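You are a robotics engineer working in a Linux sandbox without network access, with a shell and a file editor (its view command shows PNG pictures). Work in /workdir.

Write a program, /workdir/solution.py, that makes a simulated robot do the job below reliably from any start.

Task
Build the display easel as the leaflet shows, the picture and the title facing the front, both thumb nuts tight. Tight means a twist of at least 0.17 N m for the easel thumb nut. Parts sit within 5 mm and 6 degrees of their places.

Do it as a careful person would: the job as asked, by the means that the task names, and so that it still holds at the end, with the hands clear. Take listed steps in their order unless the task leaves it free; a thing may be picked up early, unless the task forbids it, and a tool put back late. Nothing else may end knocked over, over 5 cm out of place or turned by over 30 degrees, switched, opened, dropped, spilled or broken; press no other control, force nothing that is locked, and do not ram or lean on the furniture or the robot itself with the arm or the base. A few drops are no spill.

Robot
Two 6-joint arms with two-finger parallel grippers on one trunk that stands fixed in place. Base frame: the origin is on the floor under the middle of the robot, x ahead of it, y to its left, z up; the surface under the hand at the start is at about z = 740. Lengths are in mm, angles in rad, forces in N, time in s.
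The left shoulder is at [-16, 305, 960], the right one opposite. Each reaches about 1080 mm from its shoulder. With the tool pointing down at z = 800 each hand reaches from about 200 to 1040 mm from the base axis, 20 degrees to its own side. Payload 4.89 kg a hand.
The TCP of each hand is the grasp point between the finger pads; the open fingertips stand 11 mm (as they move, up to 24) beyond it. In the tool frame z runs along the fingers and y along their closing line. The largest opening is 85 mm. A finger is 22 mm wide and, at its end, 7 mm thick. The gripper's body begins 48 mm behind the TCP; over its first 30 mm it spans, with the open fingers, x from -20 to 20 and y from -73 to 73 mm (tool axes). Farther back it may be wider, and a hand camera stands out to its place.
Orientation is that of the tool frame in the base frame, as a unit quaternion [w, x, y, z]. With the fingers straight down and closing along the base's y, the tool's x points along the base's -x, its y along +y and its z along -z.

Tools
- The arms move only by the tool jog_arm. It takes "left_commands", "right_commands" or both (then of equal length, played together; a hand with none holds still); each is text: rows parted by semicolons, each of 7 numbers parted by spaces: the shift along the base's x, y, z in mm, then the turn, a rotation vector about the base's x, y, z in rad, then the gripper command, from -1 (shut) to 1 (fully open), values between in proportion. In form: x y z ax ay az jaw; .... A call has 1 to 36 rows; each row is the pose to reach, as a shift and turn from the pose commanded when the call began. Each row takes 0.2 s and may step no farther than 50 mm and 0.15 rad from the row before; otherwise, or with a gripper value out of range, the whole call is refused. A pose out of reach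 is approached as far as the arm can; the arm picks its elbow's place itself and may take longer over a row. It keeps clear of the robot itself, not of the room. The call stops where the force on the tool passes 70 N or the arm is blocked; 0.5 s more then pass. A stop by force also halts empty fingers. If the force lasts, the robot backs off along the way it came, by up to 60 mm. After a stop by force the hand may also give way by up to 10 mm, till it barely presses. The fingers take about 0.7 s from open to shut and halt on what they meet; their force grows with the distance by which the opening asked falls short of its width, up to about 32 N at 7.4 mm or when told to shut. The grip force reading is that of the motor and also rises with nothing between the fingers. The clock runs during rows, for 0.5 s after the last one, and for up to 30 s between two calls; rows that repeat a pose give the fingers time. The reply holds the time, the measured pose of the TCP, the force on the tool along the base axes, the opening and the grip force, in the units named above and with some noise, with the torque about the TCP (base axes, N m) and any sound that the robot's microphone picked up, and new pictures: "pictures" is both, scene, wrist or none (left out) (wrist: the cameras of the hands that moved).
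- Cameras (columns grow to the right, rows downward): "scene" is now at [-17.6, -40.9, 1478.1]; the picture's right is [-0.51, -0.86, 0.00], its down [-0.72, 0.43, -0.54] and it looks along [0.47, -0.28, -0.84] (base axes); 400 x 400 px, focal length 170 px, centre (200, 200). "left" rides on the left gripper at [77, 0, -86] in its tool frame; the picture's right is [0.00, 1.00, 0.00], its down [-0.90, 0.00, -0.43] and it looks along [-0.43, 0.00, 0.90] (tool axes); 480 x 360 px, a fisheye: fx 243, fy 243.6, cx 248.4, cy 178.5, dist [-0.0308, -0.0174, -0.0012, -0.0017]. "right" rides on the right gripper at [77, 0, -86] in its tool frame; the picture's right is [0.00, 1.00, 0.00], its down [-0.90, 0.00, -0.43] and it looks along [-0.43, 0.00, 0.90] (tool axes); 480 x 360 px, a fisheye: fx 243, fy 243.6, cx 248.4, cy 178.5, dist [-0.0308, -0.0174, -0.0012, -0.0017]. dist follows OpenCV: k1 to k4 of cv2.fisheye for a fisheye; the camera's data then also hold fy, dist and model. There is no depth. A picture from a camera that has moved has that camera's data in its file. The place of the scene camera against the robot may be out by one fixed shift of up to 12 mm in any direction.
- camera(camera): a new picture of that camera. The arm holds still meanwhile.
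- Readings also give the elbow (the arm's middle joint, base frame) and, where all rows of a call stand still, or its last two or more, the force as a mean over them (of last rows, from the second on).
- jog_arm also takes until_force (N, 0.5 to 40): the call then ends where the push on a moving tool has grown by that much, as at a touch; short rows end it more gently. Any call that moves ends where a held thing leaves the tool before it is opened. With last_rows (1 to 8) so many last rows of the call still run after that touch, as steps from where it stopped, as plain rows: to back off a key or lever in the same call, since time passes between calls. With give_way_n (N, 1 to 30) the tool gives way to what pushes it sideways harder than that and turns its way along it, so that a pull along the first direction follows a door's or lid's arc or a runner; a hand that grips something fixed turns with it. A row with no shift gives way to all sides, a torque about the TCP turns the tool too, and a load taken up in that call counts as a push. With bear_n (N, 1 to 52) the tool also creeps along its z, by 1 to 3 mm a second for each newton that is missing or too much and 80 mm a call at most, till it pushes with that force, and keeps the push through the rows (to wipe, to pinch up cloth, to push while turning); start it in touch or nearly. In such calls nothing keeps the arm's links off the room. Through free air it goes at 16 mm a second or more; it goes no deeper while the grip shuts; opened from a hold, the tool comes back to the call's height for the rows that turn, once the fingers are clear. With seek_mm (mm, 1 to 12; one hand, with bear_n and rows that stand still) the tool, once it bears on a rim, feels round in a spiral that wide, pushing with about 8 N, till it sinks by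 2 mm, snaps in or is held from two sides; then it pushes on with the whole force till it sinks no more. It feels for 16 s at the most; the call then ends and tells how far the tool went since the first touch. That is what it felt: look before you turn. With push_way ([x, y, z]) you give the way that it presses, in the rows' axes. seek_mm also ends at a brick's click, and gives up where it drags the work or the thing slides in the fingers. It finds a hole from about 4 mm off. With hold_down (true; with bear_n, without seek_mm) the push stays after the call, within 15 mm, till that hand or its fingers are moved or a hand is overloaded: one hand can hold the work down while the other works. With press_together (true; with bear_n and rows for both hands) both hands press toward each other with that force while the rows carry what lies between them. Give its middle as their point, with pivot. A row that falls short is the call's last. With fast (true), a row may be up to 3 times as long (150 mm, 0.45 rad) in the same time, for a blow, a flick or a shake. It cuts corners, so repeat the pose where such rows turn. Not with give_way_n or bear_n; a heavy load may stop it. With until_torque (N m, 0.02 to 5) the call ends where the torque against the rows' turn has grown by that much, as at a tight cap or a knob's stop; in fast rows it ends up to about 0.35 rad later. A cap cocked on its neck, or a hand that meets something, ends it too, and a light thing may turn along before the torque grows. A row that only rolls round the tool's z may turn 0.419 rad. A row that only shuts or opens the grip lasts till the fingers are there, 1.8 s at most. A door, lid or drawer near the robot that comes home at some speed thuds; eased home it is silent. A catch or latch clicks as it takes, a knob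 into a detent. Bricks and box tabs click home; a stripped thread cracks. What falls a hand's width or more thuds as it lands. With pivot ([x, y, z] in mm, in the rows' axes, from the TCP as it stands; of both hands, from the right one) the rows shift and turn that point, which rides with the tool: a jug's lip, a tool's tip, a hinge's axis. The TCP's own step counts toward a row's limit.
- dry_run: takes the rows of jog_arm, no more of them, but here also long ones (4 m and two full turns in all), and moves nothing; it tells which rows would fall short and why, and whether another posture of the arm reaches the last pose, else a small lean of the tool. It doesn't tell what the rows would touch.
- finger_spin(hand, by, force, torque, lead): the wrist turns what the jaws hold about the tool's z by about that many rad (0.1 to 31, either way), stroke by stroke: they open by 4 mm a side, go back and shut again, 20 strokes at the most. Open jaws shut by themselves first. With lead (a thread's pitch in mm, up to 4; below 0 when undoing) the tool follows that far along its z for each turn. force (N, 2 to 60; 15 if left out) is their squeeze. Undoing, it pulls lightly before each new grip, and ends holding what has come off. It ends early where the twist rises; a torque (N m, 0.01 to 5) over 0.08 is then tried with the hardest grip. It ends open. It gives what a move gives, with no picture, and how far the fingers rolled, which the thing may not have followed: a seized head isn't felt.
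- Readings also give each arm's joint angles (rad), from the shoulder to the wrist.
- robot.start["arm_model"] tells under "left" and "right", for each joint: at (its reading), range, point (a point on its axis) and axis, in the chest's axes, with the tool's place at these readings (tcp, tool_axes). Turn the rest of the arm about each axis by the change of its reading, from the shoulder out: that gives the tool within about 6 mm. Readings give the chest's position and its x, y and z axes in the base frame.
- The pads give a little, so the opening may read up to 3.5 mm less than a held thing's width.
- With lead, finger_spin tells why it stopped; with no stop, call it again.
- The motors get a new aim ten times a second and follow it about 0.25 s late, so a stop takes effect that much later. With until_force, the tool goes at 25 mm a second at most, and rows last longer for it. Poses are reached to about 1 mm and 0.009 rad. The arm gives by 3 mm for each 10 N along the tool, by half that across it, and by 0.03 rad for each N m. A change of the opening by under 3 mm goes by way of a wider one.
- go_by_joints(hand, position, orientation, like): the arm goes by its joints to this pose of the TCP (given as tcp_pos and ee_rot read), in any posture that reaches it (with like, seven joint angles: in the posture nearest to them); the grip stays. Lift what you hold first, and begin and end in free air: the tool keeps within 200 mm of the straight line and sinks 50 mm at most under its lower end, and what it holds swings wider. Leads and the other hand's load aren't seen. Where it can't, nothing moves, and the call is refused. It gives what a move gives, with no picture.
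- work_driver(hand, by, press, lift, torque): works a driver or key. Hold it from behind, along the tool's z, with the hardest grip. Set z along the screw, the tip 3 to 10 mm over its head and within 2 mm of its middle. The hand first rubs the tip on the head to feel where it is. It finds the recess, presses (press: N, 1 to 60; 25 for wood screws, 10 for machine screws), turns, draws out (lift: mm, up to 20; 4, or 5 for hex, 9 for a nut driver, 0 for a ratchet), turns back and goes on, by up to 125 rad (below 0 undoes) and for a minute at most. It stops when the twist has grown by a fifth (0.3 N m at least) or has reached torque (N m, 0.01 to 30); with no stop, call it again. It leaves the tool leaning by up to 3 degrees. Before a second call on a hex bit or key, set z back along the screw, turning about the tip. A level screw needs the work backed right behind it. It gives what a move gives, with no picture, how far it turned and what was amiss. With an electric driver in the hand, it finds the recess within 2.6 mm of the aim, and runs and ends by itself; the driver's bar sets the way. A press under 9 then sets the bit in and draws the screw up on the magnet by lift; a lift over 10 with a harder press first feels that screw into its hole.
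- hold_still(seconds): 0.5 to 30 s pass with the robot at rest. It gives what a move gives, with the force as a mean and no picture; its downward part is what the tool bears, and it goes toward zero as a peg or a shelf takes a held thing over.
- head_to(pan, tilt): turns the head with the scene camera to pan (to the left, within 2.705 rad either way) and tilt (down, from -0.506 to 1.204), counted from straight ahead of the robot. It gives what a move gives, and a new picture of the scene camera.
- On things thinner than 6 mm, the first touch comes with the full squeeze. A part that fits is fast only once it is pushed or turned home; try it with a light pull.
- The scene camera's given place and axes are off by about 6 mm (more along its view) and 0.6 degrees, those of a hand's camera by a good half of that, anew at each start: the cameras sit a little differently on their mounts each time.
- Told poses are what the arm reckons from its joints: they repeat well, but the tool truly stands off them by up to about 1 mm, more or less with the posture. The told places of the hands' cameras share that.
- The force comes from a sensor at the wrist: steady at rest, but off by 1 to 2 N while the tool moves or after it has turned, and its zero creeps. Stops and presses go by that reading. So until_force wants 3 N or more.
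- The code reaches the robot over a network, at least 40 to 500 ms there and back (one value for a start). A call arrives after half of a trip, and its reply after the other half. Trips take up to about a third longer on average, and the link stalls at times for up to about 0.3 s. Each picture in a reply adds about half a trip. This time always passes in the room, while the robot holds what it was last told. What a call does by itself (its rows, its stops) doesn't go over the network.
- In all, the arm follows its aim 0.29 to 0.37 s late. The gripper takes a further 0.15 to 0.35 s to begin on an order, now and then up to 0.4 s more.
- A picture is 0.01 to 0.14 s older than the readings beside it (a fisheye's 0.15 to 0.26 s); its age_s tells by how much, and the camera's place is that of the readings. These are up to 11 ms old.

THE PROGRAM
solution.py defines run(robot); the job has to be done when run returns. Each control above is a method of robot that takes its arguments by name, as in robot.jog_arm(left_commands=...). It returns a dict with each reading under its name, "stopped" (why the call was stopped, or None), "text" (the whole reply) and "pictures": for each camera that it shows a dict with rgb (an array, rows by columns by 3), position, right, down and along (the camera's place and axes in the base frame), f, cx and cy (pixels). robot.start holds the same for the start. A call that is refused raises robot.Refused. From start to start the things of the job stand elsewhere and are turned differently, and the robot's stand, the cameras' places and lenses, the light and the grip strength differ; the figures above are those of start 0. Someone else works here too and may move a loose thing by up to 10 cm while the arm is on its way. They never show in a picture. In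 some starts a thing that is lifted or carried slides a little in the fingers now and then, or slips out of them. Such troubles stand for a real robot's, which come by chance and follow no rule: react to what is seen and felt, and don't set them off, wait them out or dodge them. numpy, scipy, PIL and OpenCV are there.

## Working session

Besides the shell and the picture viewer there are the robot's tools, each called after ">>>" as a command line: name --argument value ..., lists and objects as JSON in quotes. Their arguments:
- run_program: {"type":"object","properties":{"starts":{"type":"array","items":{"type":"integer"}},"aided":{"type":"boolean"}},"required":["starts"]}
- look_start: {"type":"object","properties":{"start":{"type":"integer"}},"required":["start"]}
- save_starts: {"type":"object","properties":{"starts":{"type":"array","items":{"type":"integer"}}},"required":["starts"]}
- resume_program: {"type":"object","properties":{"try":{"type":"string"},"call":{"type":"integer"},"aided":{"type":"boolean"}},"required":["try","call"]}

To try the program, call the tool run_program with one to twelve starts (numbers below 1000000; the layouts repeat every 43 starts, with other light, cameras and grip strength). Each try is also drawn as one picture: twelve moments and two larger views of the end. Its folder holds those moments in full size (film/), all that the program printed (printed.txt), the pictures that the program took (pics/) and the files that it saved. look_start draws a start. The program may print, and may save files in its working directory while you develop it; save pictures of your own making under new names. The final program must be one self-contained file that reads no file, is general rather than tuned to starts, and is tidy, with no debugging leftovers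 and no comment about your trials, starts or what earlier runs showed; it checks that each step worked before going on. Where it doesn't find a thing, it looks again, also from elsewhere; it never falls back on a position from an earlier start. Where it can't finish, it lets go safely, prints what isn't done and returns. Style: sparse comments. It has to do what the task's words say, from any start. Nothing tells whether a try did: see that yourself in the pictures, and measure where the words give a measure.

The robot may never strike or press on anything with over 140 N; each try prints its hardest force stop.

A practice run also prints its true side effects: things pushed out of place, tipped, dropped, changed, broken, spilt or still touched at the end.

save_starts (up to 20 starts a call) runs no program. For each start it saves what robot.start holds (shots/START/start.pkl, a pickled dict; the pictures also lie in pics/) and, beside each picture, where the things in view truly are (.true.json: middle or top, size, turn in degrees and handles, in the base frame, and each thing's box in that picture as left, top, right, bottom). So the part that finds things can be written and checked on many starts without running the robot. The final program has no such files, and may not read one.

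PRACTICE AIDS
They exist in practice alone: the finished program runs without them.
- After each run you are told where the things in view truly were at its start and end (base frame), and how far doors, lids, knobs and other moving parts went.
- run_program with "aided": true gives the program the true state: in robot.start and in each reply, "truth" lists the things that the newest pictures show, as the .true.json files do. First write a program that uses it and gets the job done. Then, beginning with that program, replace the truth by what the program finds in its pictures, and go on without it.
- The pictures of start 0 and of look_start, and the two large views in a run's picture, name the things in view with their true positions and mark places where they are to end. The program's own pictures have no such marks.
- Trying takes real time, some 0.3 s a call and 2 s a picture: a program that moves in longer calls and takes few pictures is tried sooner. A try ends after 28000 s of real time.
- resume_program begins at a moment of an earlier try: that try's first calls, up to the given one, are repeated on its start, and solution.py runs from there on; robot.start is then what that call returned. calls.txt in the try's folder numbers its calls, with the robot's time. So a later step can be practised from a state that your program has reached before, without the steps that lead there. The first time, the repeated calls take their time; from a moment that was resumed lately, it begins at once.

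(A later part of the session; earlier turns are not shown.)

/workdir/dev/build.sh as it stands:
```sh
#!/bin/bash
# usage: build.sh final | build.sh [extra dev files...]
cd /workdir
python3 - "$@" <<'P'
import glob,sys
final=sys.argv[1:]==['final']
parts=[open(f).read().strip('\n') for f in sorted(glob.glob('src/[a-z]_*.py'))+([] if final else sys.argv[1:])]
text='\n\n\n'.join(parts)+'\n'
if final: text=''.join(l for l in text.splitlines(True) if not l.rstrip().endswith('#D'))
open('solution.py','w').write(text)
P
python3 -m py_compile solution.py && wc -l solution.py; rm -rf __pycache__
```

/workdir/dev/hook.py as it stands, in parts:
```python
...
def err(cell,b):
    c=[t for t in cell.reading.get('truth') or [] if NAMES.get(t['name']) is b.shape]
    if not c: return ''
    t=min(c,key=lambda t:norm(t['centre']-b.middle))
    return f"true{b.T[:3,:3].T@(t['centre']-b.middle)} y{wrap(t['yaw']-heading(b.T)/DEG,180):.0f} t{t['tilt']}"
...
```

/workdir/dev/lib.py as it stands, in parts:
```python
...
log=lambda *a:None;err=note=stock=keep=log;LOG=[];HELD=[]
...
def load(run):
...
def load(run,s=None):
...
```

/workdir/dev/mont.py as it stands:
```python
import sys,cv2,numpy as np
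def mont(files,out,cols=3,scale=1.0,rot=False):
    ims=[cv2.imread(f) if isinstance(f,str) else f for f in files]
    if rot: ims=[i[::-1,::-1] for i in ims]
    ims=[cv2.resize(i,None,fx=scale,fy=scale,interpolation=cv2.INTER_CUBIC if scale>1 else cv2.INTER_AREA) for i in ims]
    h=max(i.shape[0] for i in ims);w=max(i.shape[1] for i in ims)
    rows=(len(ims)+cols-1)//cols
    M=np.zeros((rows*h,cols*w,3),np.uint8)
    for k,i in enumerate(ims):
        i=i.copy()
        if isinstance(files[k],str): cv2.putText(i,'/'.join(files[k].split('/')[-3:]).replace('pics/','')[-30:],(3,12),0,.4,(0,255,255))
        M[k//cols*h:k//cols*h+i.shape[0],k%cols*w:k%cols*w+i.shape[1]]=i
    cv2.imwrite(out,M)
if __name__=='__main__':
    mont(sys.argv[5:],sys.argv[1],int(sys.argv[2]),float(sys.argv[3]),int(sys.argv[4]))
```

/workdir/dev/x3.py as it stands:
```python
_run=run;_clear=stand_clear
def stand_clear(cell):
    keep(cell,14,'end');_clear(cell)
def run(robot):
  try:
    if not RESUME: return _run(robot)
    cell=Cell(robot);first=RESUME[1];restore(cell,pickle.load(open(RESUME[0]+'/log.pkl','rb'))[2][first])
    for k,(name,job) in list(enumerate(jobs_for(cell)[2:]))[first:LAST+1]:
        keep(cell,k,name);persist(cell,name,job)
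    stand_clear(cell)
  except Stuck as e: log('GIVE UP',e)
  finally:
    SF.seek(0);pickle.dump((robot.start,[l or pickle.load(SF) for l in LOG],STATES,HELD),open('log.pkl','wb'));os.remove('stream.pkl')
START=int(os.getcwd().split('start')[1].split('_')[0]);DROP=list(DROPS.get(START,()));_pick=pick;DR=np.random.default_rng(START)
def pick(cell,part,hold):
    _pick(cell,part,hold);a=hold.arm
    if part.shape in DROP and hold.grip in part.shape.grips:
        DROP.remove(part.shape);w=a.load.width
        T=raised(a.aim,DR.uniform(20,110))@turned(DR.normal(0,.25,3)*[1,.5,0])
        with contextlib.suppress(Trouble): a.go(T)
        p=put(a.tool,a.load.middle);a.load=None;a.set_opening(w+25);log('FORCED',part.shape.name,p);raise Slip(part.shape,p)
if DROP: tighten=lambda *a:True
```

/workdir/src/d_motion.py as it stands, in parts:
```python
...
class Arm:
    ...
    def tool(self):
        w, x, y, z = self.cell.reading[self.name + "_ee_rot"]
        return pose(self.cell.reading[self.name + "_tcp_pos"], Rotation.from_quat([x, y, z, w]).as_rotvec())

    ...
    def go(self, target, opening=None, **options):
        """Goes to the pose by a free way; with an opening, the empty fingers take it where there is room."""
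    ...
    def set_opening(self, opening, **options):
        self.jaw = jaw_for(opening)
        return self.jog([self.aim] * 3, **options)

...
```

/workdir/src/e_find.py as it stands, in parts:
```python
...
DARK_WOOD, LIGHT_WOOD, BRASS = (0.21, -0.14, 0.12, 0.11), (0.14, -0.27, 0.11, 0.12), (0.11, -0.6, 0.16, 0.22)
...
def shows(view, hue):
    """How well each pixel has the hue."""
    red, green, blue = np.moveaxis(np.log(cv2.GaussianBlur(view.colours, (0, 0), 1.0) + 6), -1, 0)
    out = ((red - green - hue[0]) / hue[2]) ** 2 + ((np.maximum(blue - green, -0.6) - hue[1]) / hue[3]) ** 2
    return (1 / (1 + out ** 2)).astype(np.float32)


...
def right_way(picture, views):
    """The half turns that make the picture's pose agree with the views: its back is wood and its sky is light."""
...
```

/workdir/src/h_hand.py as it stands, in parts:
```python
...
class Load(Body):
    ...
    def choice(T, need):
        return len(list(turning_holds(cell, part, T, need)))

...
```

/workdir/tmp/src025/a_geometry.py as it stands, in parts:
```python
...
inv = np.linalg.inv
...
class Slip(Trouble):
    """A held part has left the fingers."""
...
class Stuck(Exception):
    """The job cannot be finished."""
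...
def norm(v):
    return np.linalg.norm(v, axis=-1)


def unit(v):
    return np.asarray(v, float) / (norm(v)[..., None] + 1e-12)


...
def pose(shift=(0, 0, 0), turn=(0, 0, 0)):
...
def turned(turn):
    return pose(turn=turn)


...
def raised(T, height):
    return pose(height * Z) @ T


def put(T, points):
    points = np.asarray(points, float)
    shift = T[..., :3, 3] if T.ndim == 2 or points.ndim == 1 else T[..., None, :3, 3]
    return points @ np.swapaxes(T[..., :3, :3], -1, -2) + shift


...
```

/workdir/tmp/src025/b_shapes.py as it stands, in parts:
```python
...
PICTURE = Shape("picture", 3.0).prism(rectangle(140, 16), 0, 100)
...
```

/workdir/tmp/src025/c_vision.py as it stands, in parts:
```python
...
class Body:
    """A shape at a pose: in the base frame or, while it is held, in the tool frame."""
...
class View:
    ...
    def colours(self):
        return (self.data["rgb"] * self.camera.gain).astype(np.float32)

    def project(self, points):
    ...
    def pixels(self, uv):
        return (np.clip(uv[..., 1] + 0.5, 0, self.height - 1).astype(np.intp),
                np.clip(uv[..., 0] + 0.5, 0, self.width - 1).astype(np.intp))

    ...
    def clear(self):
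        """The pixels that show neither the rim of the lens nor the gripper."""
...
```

```bash
cd /workdir; cat src/i_build.py; cat dev/lib.py
```

```text
# ---------------------------------------------------------------- building

TIGHT, TIGHT_ENOUGH = 0.245, 0.21
# Where to try a part that does not go in at once: rings round the aim, and the aim again after each.
DABS = [(0.0, 0.0)] + [(r * np.sin(a * DEG), r * np.cos(a * DEG)) for radius, first in ((1.3, 0), (2.3, 30))
                       for r, a in zip([radius] * 6 + [0], np.add(first, (0, 180, 60, 240, 120, 300, 0)))]
# The hand's camera hardly shows a post that has slid toward the fingertips.
POST_DABS = DABS[:1] + [(0.0, y) for y in (-2.2, 2.2, -4.4, -6.6)] + DABS
# Parts that stand only this much too high when they miss their seats.
LAST_DROP = {PICTURE: GROOVE_DEPTH, CLAMP: CLAMP_GROOVE_DEPTH, TITLE: RECESS_DEPTH, NUT: 3.8}
# The built part that a part has to meet, and the offset of that one which is mere play.
GUIDES = {PEG: (POST, 0.0), PICTURE: (LEDGE, 0.0), CLAMP: (PICTURE, 0.4), WASHER: (RAIL, 1.0), NUT: (WASHER, 0.3)}


def see_seat(cell, step, arm, views):
    """Where the held part has to end, as the views show it."""
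    cell.see_easel(views, arm.load)
    seat = cell.plinth.T @ step.seat
    if step.shape in GUIDES:
        shape, play = GUIDES[step.shape]
        guide = min((b for b in cell.built if b.shape is shape), key=lambda b: norm(b.middle - seat[:3, 3]))
        slack = [1, 0.2, 0, 0, 0, 0] if shape is POST else [1.5, 1.5, 0.1, 0, 0, 0 if shape is WASHER else 0.015]
        spans = {0: (1, 1)} if shape is POST else {0: (5, 1), 1: (5, 1)}
        seen = refit(guide, views, spans, slack, cell.built + [arm.load], doubt=0.15)
        offset = put(seen.T @ inv(guide.T), seat[:3, 3])[:2] - seat[:2, 3]
        log(' guide', offset @ seat[:2, :2], '%.2f %.0f' % (seen.match, seen.seen), err(cell, seen))  #D
        if seen.match > 0.5 and seen.seen > 15:
            seat[:2, 3] += unit(offset) * max(0.0, norm(offset) - play)
    return seat


def approach(cell, step, arm):
    """Brings the held part before its seat, looking from two places on the way; returns the seat."""
    def hand(gap, aside):
        return seat @ pose(aside - (step.travel + gap) * step.way) @ inv(arm.load.T)

    seat, views = cell.plinth.T @ step.seat, []
    overhead = -arm.load.T[0, :3] * [1, 1, 0]
    looks = {WASHER: (60 * overhead, 24 * overhead), NUT: (60 * overhead, 24 * overhead), LEDGE: (-60 * Y, 0 * Y),
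             PICTURE: (-50 * Y, 0 * Y), CLAMP: (-50 * Y, 0 * Y), RAIL: (-40 * Y, 0 * Y)}
    for gap, wish in zip((28, 14), looks.get(step.shape, (0 * Y, 0 * Y))):
        aside = next((a for a in (wish, wish / 2, -wish / 2)
                      if arm.clearance(lines(hand(28, a), hand(gap, a), hand(gap, 0)), arm.opening, load=arm.load) > 6), 0)
        if views and apart(arm.tool, hand(gap, aside))[1] < 0.1:
            arm.follow([hand(28, aside), hand(gap, aside)], 14, pictures="wrist")
        else:
            arm.go(hand(gap, aside), pictures="wrist")
        views.append(arm.view())
        see_load(arm, views[-1])
        seat = see_seat(cell, step, arm, views)
        if not usable(cell, step, arm):
            raise Trouble(f"the {step.name} has slid too far in the fingers")
    return seat


def feel_in(step, arm, seat):
    """Feels the held part into its seat, or a nut onto the start of its thread; tells whether it went in."""
    def hand(gap, dab=(0, 0)):
        return seat @ pose(dab @ np.array([X, np.cross(X, step.way)]) - gap * step.way) @ inv(load.T)

    def short(held):
        return (shape.corners - put(inv(seat) @ arm.tool @ held, shape.corners)) @ step.way

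    shape, load, tried, stops = step.shape, arm.load, [], []
    gap, end, drop = step.travel + 4, THREAD * (shape is NUT), LAST_DROP.get(shape, 0)
    beyond, leeway = (1.3, 3) if shape is PEG else (5, 1.9 if drop else 8)
    dabs, caught = list({PEG: DABS[:3], POST: POST_DABS}.get(shape, DABS)), False
    while dabs:
        dab = dabs.pop(0)
        arm.follow([hand(gap, dab)], 8)
        arm.settle(hand(gap, dab))
        miss = seat[:3, :3].T @ (arm.tool[:3, 3] - hand(gap, dab)[:3, 3])  #D
        way = short(load.taken if drop else load.T).mean() - end + beyond
        arm.reach(way * seat[:3, :3] @ step.way, 5, 1.0, pictures="wrist")
        tried.append(put(inv(seat) @ arm.tool, load.T[:3, 3])[:2])
        first = short(load.taken).mean() - end  #D
        if drop and shape is not NUT and 1 < short(load.taken).mean() < 15:
            rubs = 2.2 * np.sin(np.r_[0, np.linspace(0, 2 * np.pi, 21), 0, 0])[:, None] * seat[:3, 0]
            arm.jog(pose(rubs) @ arm.aim, bear_n=5, push_way=[0, 0, -1], pictures="wrist")
        if shape not in (WASHER, NUT):
            see_load(arm, arm.view())
        stop = short(load.taken if drop else load.T).mean() - end
        log(' dab', np.array(dab), 'miss', miss[:2], 'stop %.1f %.1f' % (first, stop), (inv(seat) @ arm.tool @ arm.load.T)[:3, 3], bool(arm.cell.reading['stopped']), err(arm.cell, Body(step.shape, seat)))  #D
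        # A part that has slid down in the fingers stops early, but still lower than it did on the rim.
        if -4 < stop < leeway or (stop < 10 and any(0.7 * drop < s - stop < 1.4 * drop for s in stops)):
            return True
        stops.append(short(load.taken).mean() - end)
        if shape is POST and not caught and max(stops) - min(stops) > 2:
            caught, dabs = True, list(tried[np.argmin(stops)] + np.array(DABS))
        proud = short(load.T).max()
        gap = proud + 5 if step.travel > 40 else max(step.travel, proud) + 4
        arm.follow([hand(proud, dab), hand(gap, dab)], 8)
        if stop < 0:
            load.tries += 1
            break
    return False


def draw_out(step, arm, seat):
    left = step.travel + 28 + (inv(seat) @ arm.tool @ arm.load.T)[:3, 3] @ step.way
    arm.follow([pose(seat[:3, :3] @ step.way * -left) @ arm.aim], 8)


def usable(cell, step, arm):
    """Whether the part can be put in as it now sits in the fingers."""
    load = arm.load
    if load.shape is not step.shape or load.grip not in step.shape.grips:
        return False
    shift, turn = apart(inv(load.T), load.grip.T)
    if shift < 2 and turn < 0.02:
        return True
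    hand = hand_balls(load.width + 16)
    rooms = []
    for grip in (load.grip.T, inv(load.T)):
        poses = lines(*(cell.plinth.T @ pose(-gap * step.way) @ step.seat @ grip for gap in (step.travel + 28, 0)))
        rooms.append(gap_to(cell.built, put(poses, hand[:, :3]), hand[:, 3]))
    log(' usable? %.1f %.1f' % (shift, turn / DEG), np.array(rooms))  #D
    return (shift < 12 and turn < 0.3 and rooms[1] > min(rooms[0] - 2, 2)
            and stroke_room(arm, step, cell.plinth.T, inv(load.T), load.width) > 1)


def try_twist(arm):
    """Grips the nut and turns it on by small steps; returns the most twist that it bore with the hand at rest."""
    def moment(poses):
        return arm.jog(poses)[arm.name + "_moment"][2]

    unloaded, twist = np.mean([moment([arm.aim]) for _ in range(3)]), 0.0
    arm.set_opening(0)
    for _ in range(22):
        twist = max(twist, moment(arm.aim @ turned(np.outer([0.01, 0.02, 0.02], Z))) - unloaded)
        log('  tw %.2f' % (arm.cell.reading[arm.name + '_moment'][2] - unloaded))  #D
        if twist > TIGHT:
            break
    arm.set_opening(38)
    log('  tw zero%.2f' % (arm.cell.reading[arm.name + '_moment'][2] - unloaded))  #D
    return twist


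def start_thread(arm):
    arm.jog(arm.aim @ turned(np.linspace(0, 1.2, 11)[:, None] * Z), bear_n=6)


def reach_round(cell, step, T):
    """Sets the nearest hand, open, round the step's part, which is in the easel at T; returns its arm and grip."""
    arm, grip, _ = min(seatings(cell, step, cell.plinth.T), default=(None,) * 3,
                       key=lambda s: np.dot(apart(s[0].tool, T @ s[1].T), (0.1, 1)) + s[2])
    if arm is None:
        raise Trouble(f"no arm reaches the {step.name}")
    cell.see_easel([arm.look_from(raised(T @ grip.T, 40), grip.width + 20)])
    arm.follow([raised(T @ grip.T, 22)], 12)
    if arm.reach(-22 * Z, 6) > 2.5:
        arm.follow([raised(T @ grip.T, 40)], 12)
        raise Trouble(f"the fingers met something on the way to the {step.name}")
    return arm, grip


def tighten(cell, step):
    """Runs the nut down with the post held upright, and proves that it is tight."""
    def spin(by, **options):
        reply = cell.call("finger_spin", hand=arm.name, by=by, force=20, lead=PITCH * np.sign(by), **options)
        note(arm, 'spun')  #D
        step.rolled += np.sign(by) * abs(reply["fingers rolled"])
        arm.aim = arm.tool
        arm.set_opening(38)
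        arm.follow([home @ grip.T], 33)
        if "nothing" in (reply["stopped"] or ""):
            step.placed, step.rolled = False, 0.0
            raise Slip(cell.built.pop().shape, home[:3, 3])
        return reply["stopped"]

    if step.rolled > 10 * np.pi * THREAD / PITCH:
        raise Stuck(f"the {step.name} turns without getting tight")
    home = raised(cell.plinth.T @ step.seat, 2)
    arm, grip = reach_round(cell, step, raised(home, 3 * (step.rolled < 8)))
    try:
        if cell.troubles:
            arm.set_opening(0)
            start_thread(arm)
        for _ in range(6):
            resists = spin(12, torque=TIGHT)
            if resists and step.rolled < 8:
                spin(-step.rolled - 2)
                raise Trouble(f"the {step.name} binds at the start of its thread")
            if resists and step.rolled > 4 * THREAD / PITCH:
                twist = try_twist(arm)
                log(' twist %.3f' % twist)  #D
                print(f"{step.name}: bears a twist of {twist:.2f} N m")
                if twist > (TIGHT_ENOUGH if cell.troubles else TIGHT):
                    return True
                break
        raise Trouble(f"the {step.name} does not get tight")
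    finally:
        let_go(arm, 44, step.way_out)


def square_up(cell, step):
    """The posts have play: brings the head rail over its place; tells whether it is there."""
    if cell.site is None:
        cell.find_easel()
    views = [cell.look_at(put(cell.plinth.T @ step.seat, x * X), (220, 280, 340), (25, 35, 15), cell.plinth.T)
             for x in (50, -50)]
    cell.see_easel(views)
    seat = cell.plinth.T @ step.seat
    rail = refit(Body(RAIL, seat), views, {0: (7, 1), 1: (7, 1), 5: (3 * DEG, DEG)}, [2, 2, 0.3, 0, 0, 0.03],
                 [b for b in cell.built if b.shape is not RAIL], doubt=0.02)
    off = norm(put(rail.T, [SPAN * X, -SPAN * X]) - put(seat, [SPAN * X, -SPAN * X])).max()
    log(' square %.1f' % off, (inv(seat) @ rail.T)[:3, 3], '%.1f %.2f' % (heading(inv(seat) @ rail.T) / DEG, rail.match), err(cell, Body(RAIL, seat)))  #D
    if rail.match > 0.5 and off < min(2.2 + 0.6 * cell.troubles, 4.5):
        return True
    arm, grip = reach_round(cell, step, rail.T)
    arm.set_opening(0)
    arm.follow([seat @ grip.T], 1)
    let_go(arm, 44, step.way_out)
    raise Trouble(f"it stood {off:.1f} mm off its place")


def inspect(cell, step, views):
    """The step's part as the views show it at its seat, or None; and whether it is home."""
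    shape, axis = step.shape, int(abs(step.way).argmax())
    seat = cell.plinth.T @ step.seat @ pose(THREAD * (shape is NUT) * Z)
    swing = min(0.03, 4 / shape.length)
    slack = [1.5, 1.5, 1.5, swing, swing, 0 if shape in (WASHER, NUT) else swing]
    spans = {0: (4.5, 1.5), 1: (4.5, 1.5), 4: (swing, swing), axis: (12, 1.5)}
    seen = refit(Body(shape, seat), views, spans, slack, cell.built, pose(shape.middle), 0.12)
    out = put(inv(seat) @ seen.T, shape.corners) - shape.corners
    log(' seen #%d' % len(LOG), out.mean(0), rotvec(inv(seat) @ seen.T) / DEG, 'max %.1f %.2f %.0f' % (max(-out @ step.way), seen.match, seen.seen), err(cell, Body(shape, seat)))  #D
    if seen.match < 0.45 or min(out @ step.way) > 4 or (HUES[shape] is BRASS and not has_hue(seen, views[-1])):
        return None, False
    return seen, max(-out @ step.way) < 2.8 and norm(out.mean(0)) < 7 and apart(seen.T, seat)[1] < 5 * DEG


def check(cell, step, arm, load):
    """Checks the part that was let go. One that sits wrongly is taken out again."""
    seat, views = cell.plinth.T @ step.seat, [arm.view()]
    for sides in ((0,), (-0.6, 0.6)):
        for side in sides:
            with contextlib.suppress(Trouble):
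                views.append(cell.look_at(put(seat, step.shape.middle), (200, 260, 320), (50, 40, 30, 15),
                                          seat @ turned(side * Z)))
        try:
            cell.see_easel(views)
        except Trouble:
            cell.find_easel()
        part, home = inspect(cell, step, views)
        flip = right_way(part, views) if part and step.shape is PICTURE else np.eye(4)
        if home and np.allclose(flip, np.eye(4)):
            return
    if part is None:
        raise Slip(step.shape, seat[:3, 3])
    grip, way_out = load.grip, seat[:3, :3] @ step.way_out
    arm.go(pose(way_out) @ part.T @ grip.T, grip.width + 16)
    grasp(cell, part, Hold(arm, grip, grip.T, grip.width + 16, 0), way_out)
    draw_out(step, arm, seat)
    arm.load.T, arm.load.source = arm.load.T @ flip, load.source @ flip
    raise Trouble(f"the {step.name} did not sit right")


def put_in(cell, step, arm):
    load = arm.load
    load.tries += 1
    seat = approach(cell, step, arm)
    try:
        if not feel_in(step, arm, seat):
            cell.site = None
            load.tries += apart(load.T, load.taken)[0] > 2
            raise Trouble(f"the {step.name} does not go home")
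        if step.shape is NUT:
            upright = cell.plinth.T @ step.seat @ inv(load.T)
            arm.follow([pose((upright[:3, 3] - arm.aim[:3, 3]) * [1, 1, 0]) @ arm.aim], 3)
            start_thread(arm)
    except Slip as slip:
        print(f"{step.name}: {slip}")
        log('SLIP at seat')  #D
    except Trouble:
        draw_out(step, arm, seat)
        raise
    let_go(arm, load.grip.width + 16, seat[:3, :3] @ step.way_out, pictures="wrist")
    check(cell, step, arm, load)
    cell.built.append(Body(step.shape, cell.plinth.T @ step.seat))
    step.placed, cell.troubles = True, 0


def fetch(cell, step):
    """Takes up a part for the step, or does what has to be done before that is possible."""
    parts = [b for b in cell.loose if b.shape is step.shape]
    if not parts:
        cell.survey()
        if not any(b.shape is step.shape for b in cell.loose):
            cell.fallen.add(step.shape)
            raise Trouble(f"the {step.shape.name} is not to be seen")
        return
    seats = list(seatings(cell, step, cell.plinth.T))
    if not seats:
        raise Trouble(f"no arm reaches the place of the {step.name}")
    options = [(hold, part) for part in parts for hold in direct_holds(part, part.T, seats)
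               if not next_tops(part.shape, part.T)]
    if options:
        hold, part = min(options, key=lambda o: o[0].cost + 400 * max(0, 0.55 - o[1].quality))
        return pick(cell, part, hold)
    for part in parts:
        if not next_tops(part.shape, part.T):
            if rearrange(cell, part, lambda T: any(direct_holds(part, T, seats, 9))):
                return
        elif (stand_up if lies_flat(part.shape, part.T) else turn_over)(cell, part):
            return
    cell.survey()
    raise Trouble(f"there is no way to take hold of the {step.shape.name}")


def advance(cell, steps, step):
    """Does the next thing that the step needs; tells whether the step is done."""
    if cell.site is None and len(cell.built) < 2 and not place_plinth(cell, steps):
        return False
    if cell.site is None:
        cell.find_easel()
    if step.placed:
        return step.shape is not NUT or tighten(cell, step)
    arm = next((a for a in cell.arms if a.load), None)
    if arm is None:
        fetch(cell, step)
    elif arm.load.tries > 1 or not usable(cell, step, arm):
        put_back(cell, arm)
    else:
        put_in(cell, step, arm)
    return False


def place_plinth(cell, steps):
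    """Works toward a plinth that faces the robot, with every step within reach; tells whether it does."""
    def suits(T, skew):
        return T[:3, 1] @ cell.table.T[:3, 1] > np.cos(skew * DEG) and all(
            any(grip.cost < SPARE for _, grip, _ in seatings(cell, step, T)) for step in steps)

    for arm in (a for a in cell.arms if a.load):
        put_back(cell, arm)
    if not cell.built:
        cell.survey()
        return False
    confirm(cell, cell.plinth, cell.look_at(cell.plinth.middle - 60 * cell.table.T[:3, 1], (210, 260, 320)))
    if suits(cell.plinth.T, 28):
        cell.site = cell.plinth.T
        return True
    rearrange(cell, cell.plinth, lambda T: all(suits(T @ pose(shift), 22) for shift in (3 * (X + Y), -3 * (X + Y))))
    return False


def bring_forward(cell, steps):
    """Brings out a small part that the easel would shut in behind it; tells whether there was none."""
    def shut_in(T):
        x, y, _ = put(inv(cell.plinth.T), T[:3, 3])
        return y > 0 and abs(x) < PLINTH.high[0] + 15

    for arm in (a for a in cell.arms if a.load):
        put_back(cell, arm)
    for part in (b for b in cell.loose if b.shape.length < 70 and shut_in(b.T)):
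        seats = list(seatings(cell, next(s for s in steps if s.shape is part.shape), cell.plinth.T))
        if rearrange(cell, part, lambda T: not shut_in(T) and (next_tops(part.shape, T) or any(direct_holds(part, T, seats, 9)))):
            return False
    return True
import glob,sys,pickle,os
sys.path.insert(0,'/workdir/dev')
for _f in sorted(glob.glob('/workdir/src/[a-y]_*.py')): exec(compile(open(_f).read(),_f,'exec'))
from mont import mont
log=lambda *a:None;err=note=stock=keep=log;LOG=[];HELD=[]
np.set_printoptions(suppress=True,precision=2,linewidth=160)
NAMES={'weighted easel plinth':PLINTH,'easel post':POST,'tusk peg':PEG,'thick washer':WASHER,'wide picture ledge':LEDGE,'display picture':PICTURE,'clamp bar':CLAMP,'head rail':RAIL,'sloped title block':TITLE,'easel thumb nut':NUT,'grooved picture block':STAND}
def draw(view,bodies,k=3,others=(),crop=None,mask=False):
    im=(255*(view.data['rgb'][...,::-1]/255.)**.75).astype(np.uint8)
    if mask: im[~view.clear,0]=160
    im=cv2.resize(im,None,fx=k,fy=k,interpolation=cv2.INTER_CUBIC);U=[]
    for b in bodies:
        o=Outline(b,view,list(others)+list(bodies))
        for u in o.uv:
            x,y=((u+.5)*k).astype(int); im[y:y+(2 if k>2 else 1),x:x+(2 if k>2 else 1)]=(0,255,0)
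        U.append(o.uv)
    if crop and len(U[0]):
        c=np.clip((U[0].mean(0)*k).astype(int),crop,[im.shape[1]-crop,im.shape[0]-crop]); im=im[c[1]-crop:c[1]+crop,c[0]-crop:c[0]+crop]
    return im
def start(s): return pickle.load(open(f'/workdir/shots/{s}/start.pkl','rb'))
def backproject(view,uv):
    d=view.data;x=(uv[0]-d['cx'])/d['f'];y=(uv[1]-d['cy'])/d['fy'];r=np.hypot(x,y);t=r;k=d['dist']
    for _ in range(20): t=r/(1+k[0]*t**2+k[1]*t**4+k[2]*t**6+k[3]*t**8)
    return view.eye[:3,:3]@np.array([x/r*np.sin(t),y/r*np.sin(t),np.cos(t)])
def tcp(r,h):
    q=r[h+'_ee_rot'];return pose(r[h+'_tcp_pos'],Rotation.from_quat(q[1:]+q[:1]).as_rotvec())
def load(run):
    st,L=pickle.load(open(glob.glob(f'/workdir/runs/{run:03d}_*/log.pkl')[0],'rb'))[:2]
    cams={h:Camera(MOUNT) for h in('right','left')};V={}
    for k,r in enumerate([st]+[l[2] for l in L]):
        for h in cams:
            if h in (r.get('pictures') or {}):
                v=View(r['pictures'][h],cams[h],r[h+'_grip_width']);v.tool[:3,3]=r[h+'_tcp_pos'];v.hand=h;v.reply=r;V[k if k else h]=v
    if 'left' in V and 'right' in V:
        for h in cams: calibrate(cams[h],[V[h]])
        find_table([View(st['pictures']['scene'],Camera(np.eye(4))),V['right'],V['left']])
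        for h in cams: calibrate(cams[h],[v for v in list(V.values())[:8] if v.hand==h and v.opening>84])
    return st,L,V
def load(run,s=None):
    st,L,S,H=pickle.load(open(glob.glob(f'/workdir/runs/{run:03d}_start{"*" if s is None else s}/log.pkl')[0],'rb'))
    cams={h:Camera(MOUNT) for h in('right','left')};V={}
    for c,a in zip(cams.values(),list(S.values())[0]['arms']): c.mount,c.gain=a[2:]
    for k,r in enumerate([st]+[l[2] for l in L]):
        for h in cams:
            if h in (r.get('pictures') or {}) and h+'_tcp_pos' in r:
                v=View(r['pictures'][h],cams[h],r[h+'_grip_width']);v.tool[:3,3]=r[h+'_tcp_pos'];v.hand=h;v.reply=r;V[k if k else h]=v
    return L,V,S,H
BY={x.name:x for x in NAMES.values()}
def cell_at(run,s,call):
    st,L,S,H=pickle.load(open(f'/workdir/runs/{run:03d}_start{s}/log.pkl','rb'))
    class R:
        start=st
        class Refused(Exception): pass
    c=Cell(R);x=[v for v in S.values() if v['call']<=call][-1];c.reading=L[call-1][2]
    c.furnish(Body(TABLE,x['table']@pose(10*X*(run<24))),Body(LEAFLET,x['leaflet']))
    c.loose=[Body(BY[n],T) for n,T in x['loose']];c.built=[Body(BY[n],T) for n,T in x['built']];c.plinth=c.built[0];c.site=x['site']
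    for a,v in zip(c.arms,x['arms']): a.aim,a.jaw,a.camera.mount,a.camera.gain=v;a.aim=a.tool
    return c
def top(c,extra=()):
    im=np.full((640,800,3),255,np.uint8);B=inv(c.table.T)
    for b in [c.table,c.leaflet]+c.loose+c.built+list(extra):
        for so in b.shape.solids:
            p=put(B@b.T,so)[:,:2]*[1,-1]+[400,320];cv2.polylines(im,[cv2.convexHull(p.astype(np.int32))],True,(0,0,255) if b in extra else (0,0,0),1)
        cv2.putText(im,b.shape.name[:5],tuple((put(B,b.middle)[:2]*[1,-1]+[385,320]).astype(int).tolist()),0,.4,(255,0,0))
    return im
```

```bash
cd /workdir/dev; cat > t_way.py <<'E'
from lib import *
import re
def rw(picture, views):
    x, z = np.meshgrid(np.linspace(-55, 55, 9), np.linspace(20, 80, 6))
    wood, sky = 0, dict.fromkeys((1, -1), 0);W=0
    for view in views:
        eye = put(inv(picture.T), view.eye[:3, 3])
        side = 1 if eye[1] > 0 else -1
        at = view.pixels(view.project(put(picture.T, np.stack([x, 8 * side + 0 * x, z], -1))))
        weights = view.clear[at] * max(0, abs(eye[1]) - 20) / norm(eye - PICTURE.middle) ** 3
        wood += side * (weights * (shows(view, LIGHT_WOOD)[at] - 0.35)).sum();W+=weights.sum()
        sky[side] += (weights * view.clear[at][::-1] * np.sign(z - 50) * np.log(view.colours[at][..., 1] + 6)).sum()
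    return '%.2f sky %.2f %.2f W %.0f'%(wood/W,sky[-1]/W,sky[1]/W,W*1e6)
for d in sorted(glob.glob('/workdir/runs/02[35]_*')):
    run,s=map(int,re.findall(r'(\d+)_start(\d+)',d)[0])
    try: L,V,S,H=load(run,s)
    except Exception as e: print(s,e);continue
    k0=min(v['call'] for v in S.values());S0=min(S.values(),key=lambda v:v['call'])
    P=[Body(PICTURE,T) for n,T in S0['loose'] if n=='picture'][0]
    vs=[v for k,v in V.items() if isinstance(k,str) or k<=k0]
    a=rw(P,vs),np.allclose(right_way(P,vs),np.eye(4))
    ks=[k for k in S if any(n=='picture' for n,T in S[k]['built'])]
    b=''
    if ks:
        x=S[min(ks)];P=[Body(PICTURE,T) for n,T in x['built'] if n=='picture'][0]
        vs=[v for k,v in V.items() if not isinstance(k,str) and k<=x['call']][-2:]
        b=rw(P,vs),np.allclose(right_way(P,vs),np.eye(4))
    print(run,s,a,b)
E
python3 t_way.py
```

```text
23 10 ('0.19 sky 0.28 0.00 W 884', True) 
23 13 ('0.26 sky 0.33 0.00 W 516', True) ('0.29 sky 0.36 0.00 W 894', True)
23 30 ('0.23 sky 0.27 0.00 W 531', True) ('0.26 sky 0.25 0.00 W 884', True)
23 41 ('0.19 sky 0.27 0.00 W 421', True) ('0.24 sky 0.30 0.00 W 878', True)
23 5 ('0.24 sky 0.28 0.00 W 764', True) ('0.24 sky 0.29 0.00 W 897', True)
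23 6 ('0.21 sky 0.32 0.00 W 776', True) ('0.24 sky 0.22 0.00 W 946', True)
23 9 ('0.21 sky 0.30 0.00 W 710', True) ('0.22 sky 0.29 0.00 W 871', True)
25 100 ('0.25 sky 0.31 0.00 W 538', True) ('0.27 sky 0.25 0.00 W 866', True)
25 101 ('0.28 sky 0.31 0.00 W 514', True) ('0.28 sky 0.29 0.00 W 900', True)
25 104 ('0.25 sky 0.28 0.00 W 802', True) ('0.23 sky 0.29 0.00 W 893', True)
25 105 ('0.20 sky 0.28 0.00 W 524', True) ('0.21 sky 0.30 0.00 W 869', True)
25 106 ('0.23 sky 0.32 0.00 W 625', True) ('0.27 sky 0.28 0.00 W 954', True)
25 107 ('0.23 sky 0.32 0.00 W 555', True) ('0.24 sky 0.28 0.00 W 863', True)
25 109 ('0.26 sky 0.28 0.00 W 687', True) ('0.24 sky 0.28 0.00 W 932', True)
25 111 ('0.23 sky 0.31 0.00 W 663', True) ('0.27 sky 0.33 0.00 W 955', True)
25 112 ('0.33 sky 0.26 0.01 W 755', True) ('0.21 sky 0.30 0.00 W 887', True)
25 114 ('0.24 sky 0.30 0.00 W 649', True) ('0.25 sky 0.30 0.00 W 903', True)
25 115 ('0.24 sky 0.24 0.00 W 709', True) ('0.23 sky 0.28 0.00 W 938', True)
25 117 ('0.20 sky 0.24 0.01 W 511', True) ('0.22 sky 0.28 0.00 W 897', True)
```

```bash
cd /workdir; cat > dev/x5.py <<'E'
def pick(cell,part,hold):
    _pick(cell,part,hold);a=hold.arm
    if part.shape is PICTURE and hold.grip in PICTURE.grips:
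        if PICTURE not in DROP:
            log('REPICKED',err(cell,Body(PICTURE,a.tool@a.load.T)))
            if QUICK: raise Stuck('test over')
            return
        DROP.remove(part.shape);w=a.load.width
        to=(cell.plinth.T[:3,3]-a.aim[:3,3])*[1,1,0]
        for _ in range(8):
            T=pose(unit(to)*DR.uniform(60,min(220,norm(to)-60)))@raised(a.aim,DR.uniform(20,110))@turned(X*DR.choice([-1,1])*DR.uniform(.3,.5)+Y*DR.normal(0,.1))
            with contextlib.suppress(Trouble): a.go(T);break
        p=put(a.tool,a.load.middle);a.load=None;a.set_opening(w+45);log('FORCED',part.shape.name,p);raise Slip(part.shape,p)
_jobs=jobs_for
def jobs_for(cell):
    J=_jobs(cell)
    return J[:1]+J[7:8] if QUICK else J[:8]
E
cat > tmp/cfg.py <<'E'
import os
RESUME=None;LAST=13;CAP=900;QUICK=True
DROPS={s:(PICTURE,) for s in range(200)}
E
dev/build.sh dev/hook.py tmp/cfg.py dev/x3.py dev/x5.py
```

```text
2343 solution.py
```

>>> run_program --starts '[100,101,104,106]' --aided true

```text
start 100: the program crashed; ended at 905 s after 164 calls; force stops 0; side effects: none; picture: runs/026_start100/film.png
truly, at the start (base frame, mm): weighted easel plinth middle [632.0, -370.0, 755.0], turned -95.0 degrees; easel post middle [552.0, -184.0, 748.0], turned -91.0 degrees; tusk peg middle [448.0, -109.0, 745.0], turned -149.0 degrees; thick washer middle [388.0, -147.0, 743.0], turned 179.0 degrees; easel post middle [627.0, -111.0, 748.0], turned -90.0 degrees; tusk peg middle [385.0, -482.0, 745.0], turned 174.0 degrees; thick washer middle [493.0, -290.0, 743.0], turned 119.0 degrees; wide picture ledge middle [618.0, -549.0, 748.0], turned 171.0 degrees; display picture middle [660.0, -51.0, 796.0], turned 9.0 degrees; clamp bar middle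 [621.0, -636.0, 748.0], turned -7.0 degrees; head rail middle [446.0, -600.0, 746.0], turned 84.0 degrees; sloped title block middle [529.0, -386.0, 750.0], turned -117.0 degrees; easel thumb nut middle [406.0, -331.0, 747.0], turned -62.0 degrees; easel thumb nut middle [468.0, -466.0, 747.0], turned 171.0 degrees; grooved picture block middle [660.0, -51.0, 749.0], turned 9.0 degrees
truly, at the end (base frame, mm): weighted easel plinth middle [632.0, -370.0, 755.0], turned -95.0 degrees; easel post middle [451.0, -259.0, 748.0], turned -171.0 degrees; tusk peg middle [448.0, -109.0, 745.0], turned -149.0 degrees; thick washer middle [388.0, -147.0, 743.0], turned 179.0 degrees; easel post middle [626.0, -111.0, 748.0], turned -90.0 degrees; tusk peg middle [385.0, -482.0, 745.0], turned 174.0 degrees; thick washer middle [493.0, -290.0, 743.0], turned 119.0 degrees; wide picture ledge middle [618.0, -549.0, 748.0], turned 171.0 degrees; display picture middle [694.0, -131.0, 761.0], turned -11.0 degrees; clamp bar middle [621.0, -636.0, 748.0], turned -7.0 degrees; head rail middle [446.0, -600.0, 746.0], turned 84.0 degrees; sloped title block middle [529.0, -386.0, 750.0], turned -117.0 degrees; easel thumb nut middle [406.0, -331.0, 747.0], turned -62.0 degrees; easel thumb nut middle [468.0, -466.0, 747.0], turned 171.0 degrees; grooved picture block middle [660.0, -51.0, 749.0], turned 9.0 degrees; easel leaflet middle [852.0, -366.0, 873.0], turned -91.0 degrees
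picture: the picture slipped out of the fingers
picture: the fingers missed the post
picture: there is no way to take hold of the picture
picture: the picture is not to be seen
picture: the picture is not to be seen
picture: the picture is not to be seen
picture: there is no way to take hold of the picture
picture: there is no way to take hold of the picture
picture: there is no way to take hold of the picture
picture: there is no way to take hold of the picture
time cap

start 101: the program crashed; ended at 901 s after 152 calls; force stops 0; side effects: none; picture: runs/026_start101/film.png
truly, at the start (base frame, mm): weighted easel plinth middle [703.0, 116.0, 755.0], turned -66.0 degrees; easel post middle [567.0, 213.0, 748.0], turned -44.0 degrees; tusk peg middle [522.0, -31.0, 745.0], turned -84.0 degrees; thick washer middle [682.0, -134.0, 743.0], turned -90.0 degrees; easel post middle [536.0, 247.0, 748.0], turned -39.0 degrees; tusk peg middle [380.0, 162.0, 745.0], turned -32.0 degrees; thick washer middle [526.0, 99.0, 743.0], turned 12.0 degrees; wide picture ledge middle [799.0, -24.0, 748.0], turned 47.0 degrees; display picture middle [513.0, 333.0, 796.0], turned 46.0 degrees; clamp bar middle [877.0, -46.0, 748.0], turned 49.0 degrees; head rail middle [860.0, -153.0, 746.0], turned 52.0 degrees; sloped title block middle [596.0, 8.0, 750.0], turned -43.0 degrees; easel thumb nut middle [631.0, -93.0, 747.0], turned -162.0 degrees; easel thumb nut middle [679.0, -61.0, 747.0], turned 129.0 degrees; grooved picture block middle [513.0, 333.0, 749.0], turned 46.0 degrees; easel leaflet middle [812.0, 316.0, 873.0], turned -44.0 degrees
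truly, at the end (base frame, mm): weighted easel plinth middle [703.0, 116.0, 755.0], turned -66.0 degrees; easel post middle [567.0, 213.0, 748.0], turned -44.0 degrees; tusk peg middle [522.0, -31.0, 745.0], turned -84.0 degrees; thick washer middle [682.0, -134.0, 743.0], turned -90.0 degrees; easel post middle [536.0, 247.0, 748.0], turned -39.0 degrees; tusk peg middle [380.0, 162.0, 745.0], turned -32.0 degrees; thick washer middle [526.0, 99.0, 743.0], turned 12.0 degrees; wide picture ledge middle [799.0, -24.0, 748.0], turned 47.0 degrees; display picture middle [616.0, 126.0, 772.0], turned 54.0 degrees; clamp bar middle [877.0, -46.0, 748.0], turned 49.0 degrees; head rail middle [860.0, -153.0, 746.0], turned 52.0 degrees; sloped title block middle [596.0, 8.0, 750.0], turned -43.0 degrees; easel thumb nut middle [631.0, -93.0, 747.0], turned -162.0 degrees; easel thumb nut middle [679.0, -61.0, 747.0], turned 129.0 degrees; grooved picture block middle [513.0, 333.0, 749.0], turned 46.0 degrees; easel leaflet middle [812.0, 316.0, 873.0], turned -44.0 degrees
picture: the picture slipped out of the fingers
picture: the picture is not to be seen
picture: the picture is not to be seen
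picture: the picture is not to be seen
picture: the picture is not to be seen
picture: the picture is not to be seen
picture: the picture is not to be seen
picture: the picture is not to be seen
picture: the picture is not to be seen
picture: the picture is not to be seen
picture: the picture is not to be seen
time cap

start 104: the program ran to its end; ended at 797 s after 191 calls; force stops 0; side effects: none; picture: runs/026_start104/film.png
truly, at the start (base frame, mm): weighted easel plinth middle [688.0, 2.0, 755.0], turned -35.0 degrees; easel post middle [521.0, 86.0, 748.0], turned -40.0 degrees; tusk peg middle [448.0, -75.0, 745.0], turned -114.0 degrees; thick washer middle [618.0, -185.0, 743.0], turned 129.0 degrees; easel post middle [443.0, 117.0, 748.0], turned -44.0 degrees; tusk peg middle [372.0, 124.0, 745.0], turned -4.0 degrees; thick washer middle [618.0, -270.0, 743.0], turned -83.0 degrees; wide picture ledge middle [782.0, -150.0, 748.0], turned 49.0 degrees; display picture middle [439.0, 221.0, 796.0], turned 26.0 degrees; clamp bar middle [821.0, -199.0, 748.0], turned 45.0 degrees; head rail middle [853.0, -254.0, 746.0], turned 34.0 degrees; sloped title block middle [591.0, -91.0, 750.0], turned -35.0 degrees; easel thumb nut middle [683.0, -255.0, 747.0], turned 110.0 degrees; easel thumb nut middle [666.0, -125.0, 747.0], turned -127.0 degrees; easel leaflet middle [809.0, 168.0, 873.0], turned -42.0 degrees; grooved picture block middle [439.0, 221.0, 749.0], turned 26.0 degrees
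truly, at the end (base frame, mm): weighted easel plinth middle [688.0, 1.0, 755.0], turned -35.0 degrees; easel post middle [521.0, 86.0, 748.0], turned -40.0 degrees; tusk peg middle [448.0, -75.0, 745.0], turned -114.0 degrees; thick washer middle [618.0, -185.0, 743.0], turned 129.0 degrees; easel post middle [336.0, 9.0, 748.0], turned 37.0 degrees; tusk peg middle [372.0, 124.0, 745.0], turned -4.0 degrees; thick washer middle [618.0, -270.0, 743.0], turned -83.0 degrees; wide picture ledge middle [782.0, -150.0, 748.0], turned 49.0 degrees; display picture middle [447.0, 107.0, 790.0], turned 26.0 degrees; clamp bar middle [821.0, -199.0, 748.0], turned 45.0 degrees; head rail middle [853.0, -254.0, 746.0], turned 34.0 degrees; sloped title block middle [591.0, -91.0, 750.0], turned -35.0 degrees; easel thumb nut middle [683.0, -255.0, 747.0], turned 110.0 degrees; easel thumb nut middle [666.0, -125.0, 747.0], turned -127.0 degrees
picture: the picture slipped out of the fingers
picture: the post is not as it was
picture: the picture is not as it was
picture: the picture slipped out of the fingers
Stopped: test over. Not done: picture.

start 106: the program ran to its end; ended at 912 s after 156 calls; force stops 0; side effects: none; picture: runs/026_start106/film.png
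truly, at the start (base frame, mm): weighted easel plinth middle [584.0, -321.0, 755.0], turned -105.0 degrees; easel post middle [544.0, -144.0, 748.0], turned -99.0 degrees; tusk peg middle [407.0, -305.0, 745.0], turned 156.0 degrees; thick washer middle [344.0, -158.0, 743.0], turned -142.0 degrees; easel post middle [556.0, -76.0, 748.0], turned -88.0 degrees; tusk peg middle [365.0, -213.0, 745.0], turned -147.0 degrees; thick washer middle [351.0, -364.0, 743.0], turned -90.0 degrees; wide picture ledge middle [390.0, -563.0, 748.0], turned -88.0 degrees; display picture middle [602.0, -19.0, 796.0], turned 3.0 degrees; clamp bar middle [572.0, -516.0, 748.0], turned 173.0 degrees; head rail middle [605.0, -637.0, 746.0], turned -9.0 degrees; sloped title block middle [470.0, -290.0, 750.0], turned -98.0 degrees; easel thumb nut middle [377.0, -417.0, 747.0], turned 114.0 degrees; easel thumb nut middle [458.0, -420.0, 747.0], turned 173.0 degrees; grooved picture block middle [602.0, -19.0, 749.0], turned 3.0 degrees
truly, at the end (base frame, mm): weighted easel plinth middle [584.0, -321.0, 755.0], turned -105.0 degrees; easel post middle [544.0, -144.0, 748.0], turned -99.0 degrees; tusk peg middle [407.0, -305.0, 745.0], turned 156.0 degrees; thick washer middle [344.0, -158.0, 743.0], turned -142.0 degrees; easel post middle [556.0, -76.0, 748.0], turned -88.0 degrees; tusk peg middle [365.0, -213.0, 745.0], turned -147.0 degrees; thick washer middle [351.0, -364.0, 743.0], turned -90.0 degrees; wide picture ledge middle [390.0, -563.0, 748.0], turned -88.0 degrees; display picture middle [535.0, -181.0, 772.0], turned 39.0 degrees; clamp bar middle [572.0, -516.0, 748.0], turned 173.0 degrees; head rail middle [605.0, -637.0, 746.0], turned -9.0 degrees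; sloped title block middle [470.0, -290.0, 750.0], turned -98.0 degrees; easel thumb nut middle [377.0, -417.0, 747.0], turned 114.0 degrees; easel thumb nut middle [458.0, -420.0, 747.0], turned 173.0 degrees
picture: the picture slipped out of the fingers
picture: the picture is not to be seen
picture: the picture is not to be seen
picture: the picture is not to be seen
picture: the picture is not to be seen
picture: the picture is not to be seen
picture: the picture is not to be seen
picture: the picture is not to be seen
picture: the picture is not to be seen
picture: the picture is not to be seen
picture: the picture is not to be seen
picture: the picture is not to be seen
Stopped: the picture could not be put in its place. Not done: picture.
```

```bash
cd /workdir; for s in 100 101 104 106; do echo == $s; grep -E 'TROUBLE|SLID|SLIP|STOP|FORCED|fallen|turn_over|stand_up|both|missed|rearr|REPICK' runs/026_start$s/log.txt | cut -c1-200 | head -30; done; ls runs/026_start100 runs/026_start100/film; cat dev/mont.py
```

```text
== 100
FORCED picture [ 654.1 -229.3  908.7]
TROUBLE the picture slipped out of the fingers #15
fallen picture [ 693.9 -130.2  760.6] [-0.  -1.   0.2] 0.56 true[ 0.  -0.4  0.3] y-0 t78
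fallen picture [ 694.1 -130.3  760. ] [-0.  -1.   0.2] 0.64 true[-0.1 -0.9  0.5] y-0 t78
rearrange post right carry [-99.9 -75.1   0.4] [ -0.  -0. -80.]
rearrange post right carry [-75.  -25.1   0.2] [ -0.  -0. 100.]
 missed 0.11111111109876542 9.0
TROUBLE the fingers missed the post #43
TROUBLE there is no way to take hold of the picture #53
TROUBLE the picture is not to be seen #72
TROUBLE the picture is not to be seen #81
TROUBLE the picture is not to be seen #90
fallen picture [ 693.1 -131.8  761. ] [-0.  -1.   0.2] 0.47 true[0.8 0.2 1. ] y-1 t78
fallen picture [ 693.5 -131.2  759.9] [-0.  -1.   0.2] 0.63 true[ 0.4 -1.   0.6] y-1 t78
fallen picture [ 693.2 -131.5  761.3] [-0.  -1.   0.2] 0.54 true[0.7 0.4 0.6] y-0 t78
fallen picture [ 693.3 -131.3  760.4] [-0.  -1.   0.2] 0.61 true[ 0.6 -0.5  0.5] y-1 t78
TROUBLE there is no way to take hold of the picture #117
fallen picture [ 693.4 -131.7  760.5] [-0.  -1.   0.2] 0.47 true[ 0.4 -0.4  0.9] y-1 t78
fallen picture [ 693.7 -131.4  759.8] [-0.  -1.   0.2] 0.63 true[ 0.2 -1.1  0.7] y-1 t78
TROUBLE there is no way to take hold of the picture #126
TROUBLE there is no way to take hold of the picture #136
fallen picture [ 693.  -131.9  761. ] [-0.  -1.   0.2] 0.46 true[0.8 0.2 1.1] y-1 t78
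fallen picture [ 693.6 -131.2  760.1] [-0.  -1.   0.2] 0.63 true[ 0.3 -0.9  0.5] y-0 t78
TROUBLE there is no way to take hold of the picture #155
fallen picture [ 695.5 -127.1  757.7] [-0.  -1.   0.2] 0.46 true[-0.8 -3.9 -3.5] y-0 t78
fallen picture [ 693.6 -131.4  760.1] [-0.  -1.   0.2] 0.63 true[ 0.3 -0.8  0.6] y-1 t78
== 101
FORCED picture [646.2 196.7 887.8]
TROUBLE the picture slipped out of the fingers #16
TROUBLE the picture is not to be seen #36
TROUBLE the picture is not to be seen #45
TROUBLE the picture is not to be seen #64
TROUBLE the picture is not to be seen #73
TROUBLE the picture is not to be seen #82
TROUBLE the picture is not to be seen #101
TROUBLE the picture is not to be seen #110
TROUBLE the picture is not to be seen #119
TROUBLE the picture is not to be seen #138
TROUBLE the picture is not to be seen #147
== 104
FORCED picture [583.7 113.4 915.1]
TROUBLE the picture slipped out of the fingers #15
fallen picture [506.  125.7 765.7] [-0.  -0.9  0.4] 0.53 true[5.1 2.  0.3] y-0 t90
fallen picture [509.2 131.1 754.7] [-0.  -1.  -0.1] 0.51 true[-1.  -9.3 -1.2] y-0 t90
rearrange post right carry [ 177.2 -140.9    0.5] [  0.  -0. -60.]
TROUBLE the post is not as it was #29
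stand_up [504.8 130.5 753.9] [-0.  -1.  -0.1] [-0. -0.  1.] true[ 2.6 -9.9 -3.9] y0 t90
 both #40 r [426.5  84.4 851.4] w 0.0 F [-2.7, -2.4, -0.8] M [-0.14, 0.1, -0.17]
 both #40 l [551.6 205.3 851.1] w 0.0 F [2.9, 3.5, -0.9] M [-0.01, -0.13, 0.09]
 both #41 r [409.1  98.8 843.6] w 0.0 F [-5.9, 0.3, 1.3] M [-0.46, -0.05, 0.13]
 both #41 l [567.9 170.8 844.9] w 0.0 F [11.5, 2.9, 5.0] M [-0.48, 0.02, 0.22]
 both #42 r [409.   99.7 828.1] w 0.0 F [-4.7, -1.7, -1.1] M [0.06, -0.01, -0.05] stopped in row 17 (left hand): touch
 both #42 l [568.5 170.7 827. ] w 0.0 F [4.4, 1.4, 0.1] M [0.07, -0.05, -0.08] stopped in row 17 (left hand): touch
fallen picture [507.1  92.8 753.7] [ 0.  1. -0.] 0.51 true[ 3.3 10.3  0.5] y-1 t90
fallen picture [510.9  92.  754.6] [ 0.   1.  -0.2] 0.53 true[ 0.2  8.8 -3.8] y-0 t90
rearrange post left carry [-105.8 -106.4   -0.2] [ 0. -0. 80.]
fallen picture [502.5  90.1 767.2] [0.  0.9 0.3] 0.46 true[ 6.  -4.5 -6.8] y-0 t78
fallen picture [501.8  90.2 768.8] [0.  0.9 0.4] 0.47 true[ 6.4 -5.9 -7.1] y-0 t78
TROUBLE the picture is not as it was #88
fallen picture [501.2  93.9 759.7] [0.  1.  0.3] 0.46 true[ 4.9  1.4 -1. ] y0 t78
fallen picture [504.9  97.3 758.9] [0.  1.  0.3] 0.50 true[-0.2  2.3 -0.5] y-0 t78
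stand_up [500.4  95.7 758.9] [0.  1.  0.3] [ 0. -0.  1.] true[4.2 1.7 1. ] y-0 t78
 both #109 r [442.6  28.1 859.2] w 0.0 F [-3.4, -2.9, -1.7] M [0.06, 0.0, -0.03]
 both #109 l [575.7 140.7 865. ] w 0.0 F [3.3, 2.4, -0.6] M [0.07, -0.02, -0.06]
 both #110 r [465.1  39.2 843.5] w 0.0 F [-1.3, -5.6, -0.8] M [0.11, 0.06, 0.27]
 both #110 l [551.5 190.5 843.9] w 0.0 F [-1.3, 4.7, -4.9] M [-0.43, -0.72, 0.35]
 both #111 r [464.9  39.8 807.4] w 0.0 F [-1.8, -3.4, 1.4] M [0.02, -0.03, 0.02]
 both #111 l [551.6 190.7 806.2] w 0.0 F [1.4, 3.3, 1.4] M [-0.05, -0.02, 0.02]
fallen picture [474.7 123.9 753.1] [-0.1 -1.  -0.1] 0.53 true[5.1 4.5 4. ] y-4 t90
fallen picture [474.3 129.6 746.8] [-0. -1. -0.] 0.52 true[ 0.8 -1.2 -0.2] y-0 t90
== 106
FORCED picture [ 597.6 -217.4  858.7]
TROUBLE the picture slipped out of the fingers #15
TROUBLE the picture is not to be seen #35
TROUBLE the picture is not to be seen #44
TROUBLE the picture is not to be seen #63
TROUBLE the picture is not to be seen #72
TROUBLE the picture is not to be seen #81
TROUBLE the picture is not to be seen #100
TROUBLE the picture is not to be seen #109
TROUBLE the picture is not to be seen #118
TROUBLE the picture is not to be seen #137
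TROUBLE the picture is not to be seen #146
TROUBLE the picture is not to be seen #155
runs/026_start100:
calls.txt
film
film.png
log.pkl
log.txt
pics
printed.txt
solution.py

runs/026_start100/film:
00_0s.png
01_40s.png
02_65s.png
03_110s.png
04_143s.png
05_192s.png
06_268s.png
07_350s.png
08_462s.png
09_582s.png
10_740s.png
11_905s.png
import sys,cv2,numpy as np
def mont(files,out,cols=3,scale=1.0,rot=False):
    ims=[cv2.imread(f) if isinstance(f,str) else f for f in files]
    if rot: ims=[i[::-1,::-1] for i in ims]
    ims=[cv2.resize(i,None,fx=scale,fy=scale,interpolation=cv2.INTER_CUBIC if scale>1 else cv2.INTER_AREA) for i in ims]
    h=max(i.shape[0] for i in ims);w=max(i.shape[1] for i in ims)
    rows=(len(ims)+cols-1)//cols
    M=np.zeros((rows*h,cols*w,3),np.uint8)
    for k,i in enumerate(ims):
        i=i.copy()
        if isinstance(files[k],str): cv2.putText(i,'/'.join(files[k].split('/')[-3:]).replace('pics/','')[-30:],(3,12),0,.4,(0,255,255))
        M[k//cols*h:k//cols*h+i.shape[0],k%cols*w:k%cols*w+i.shape[1]]=i
    cv2.imwrite(out,M)
if __name__=='__main__':
    mont(sys.argv[5:],sys.argv[1],int(sys.argv[2]),float(sys.argv[3]),int(sys.argv[4]))
```

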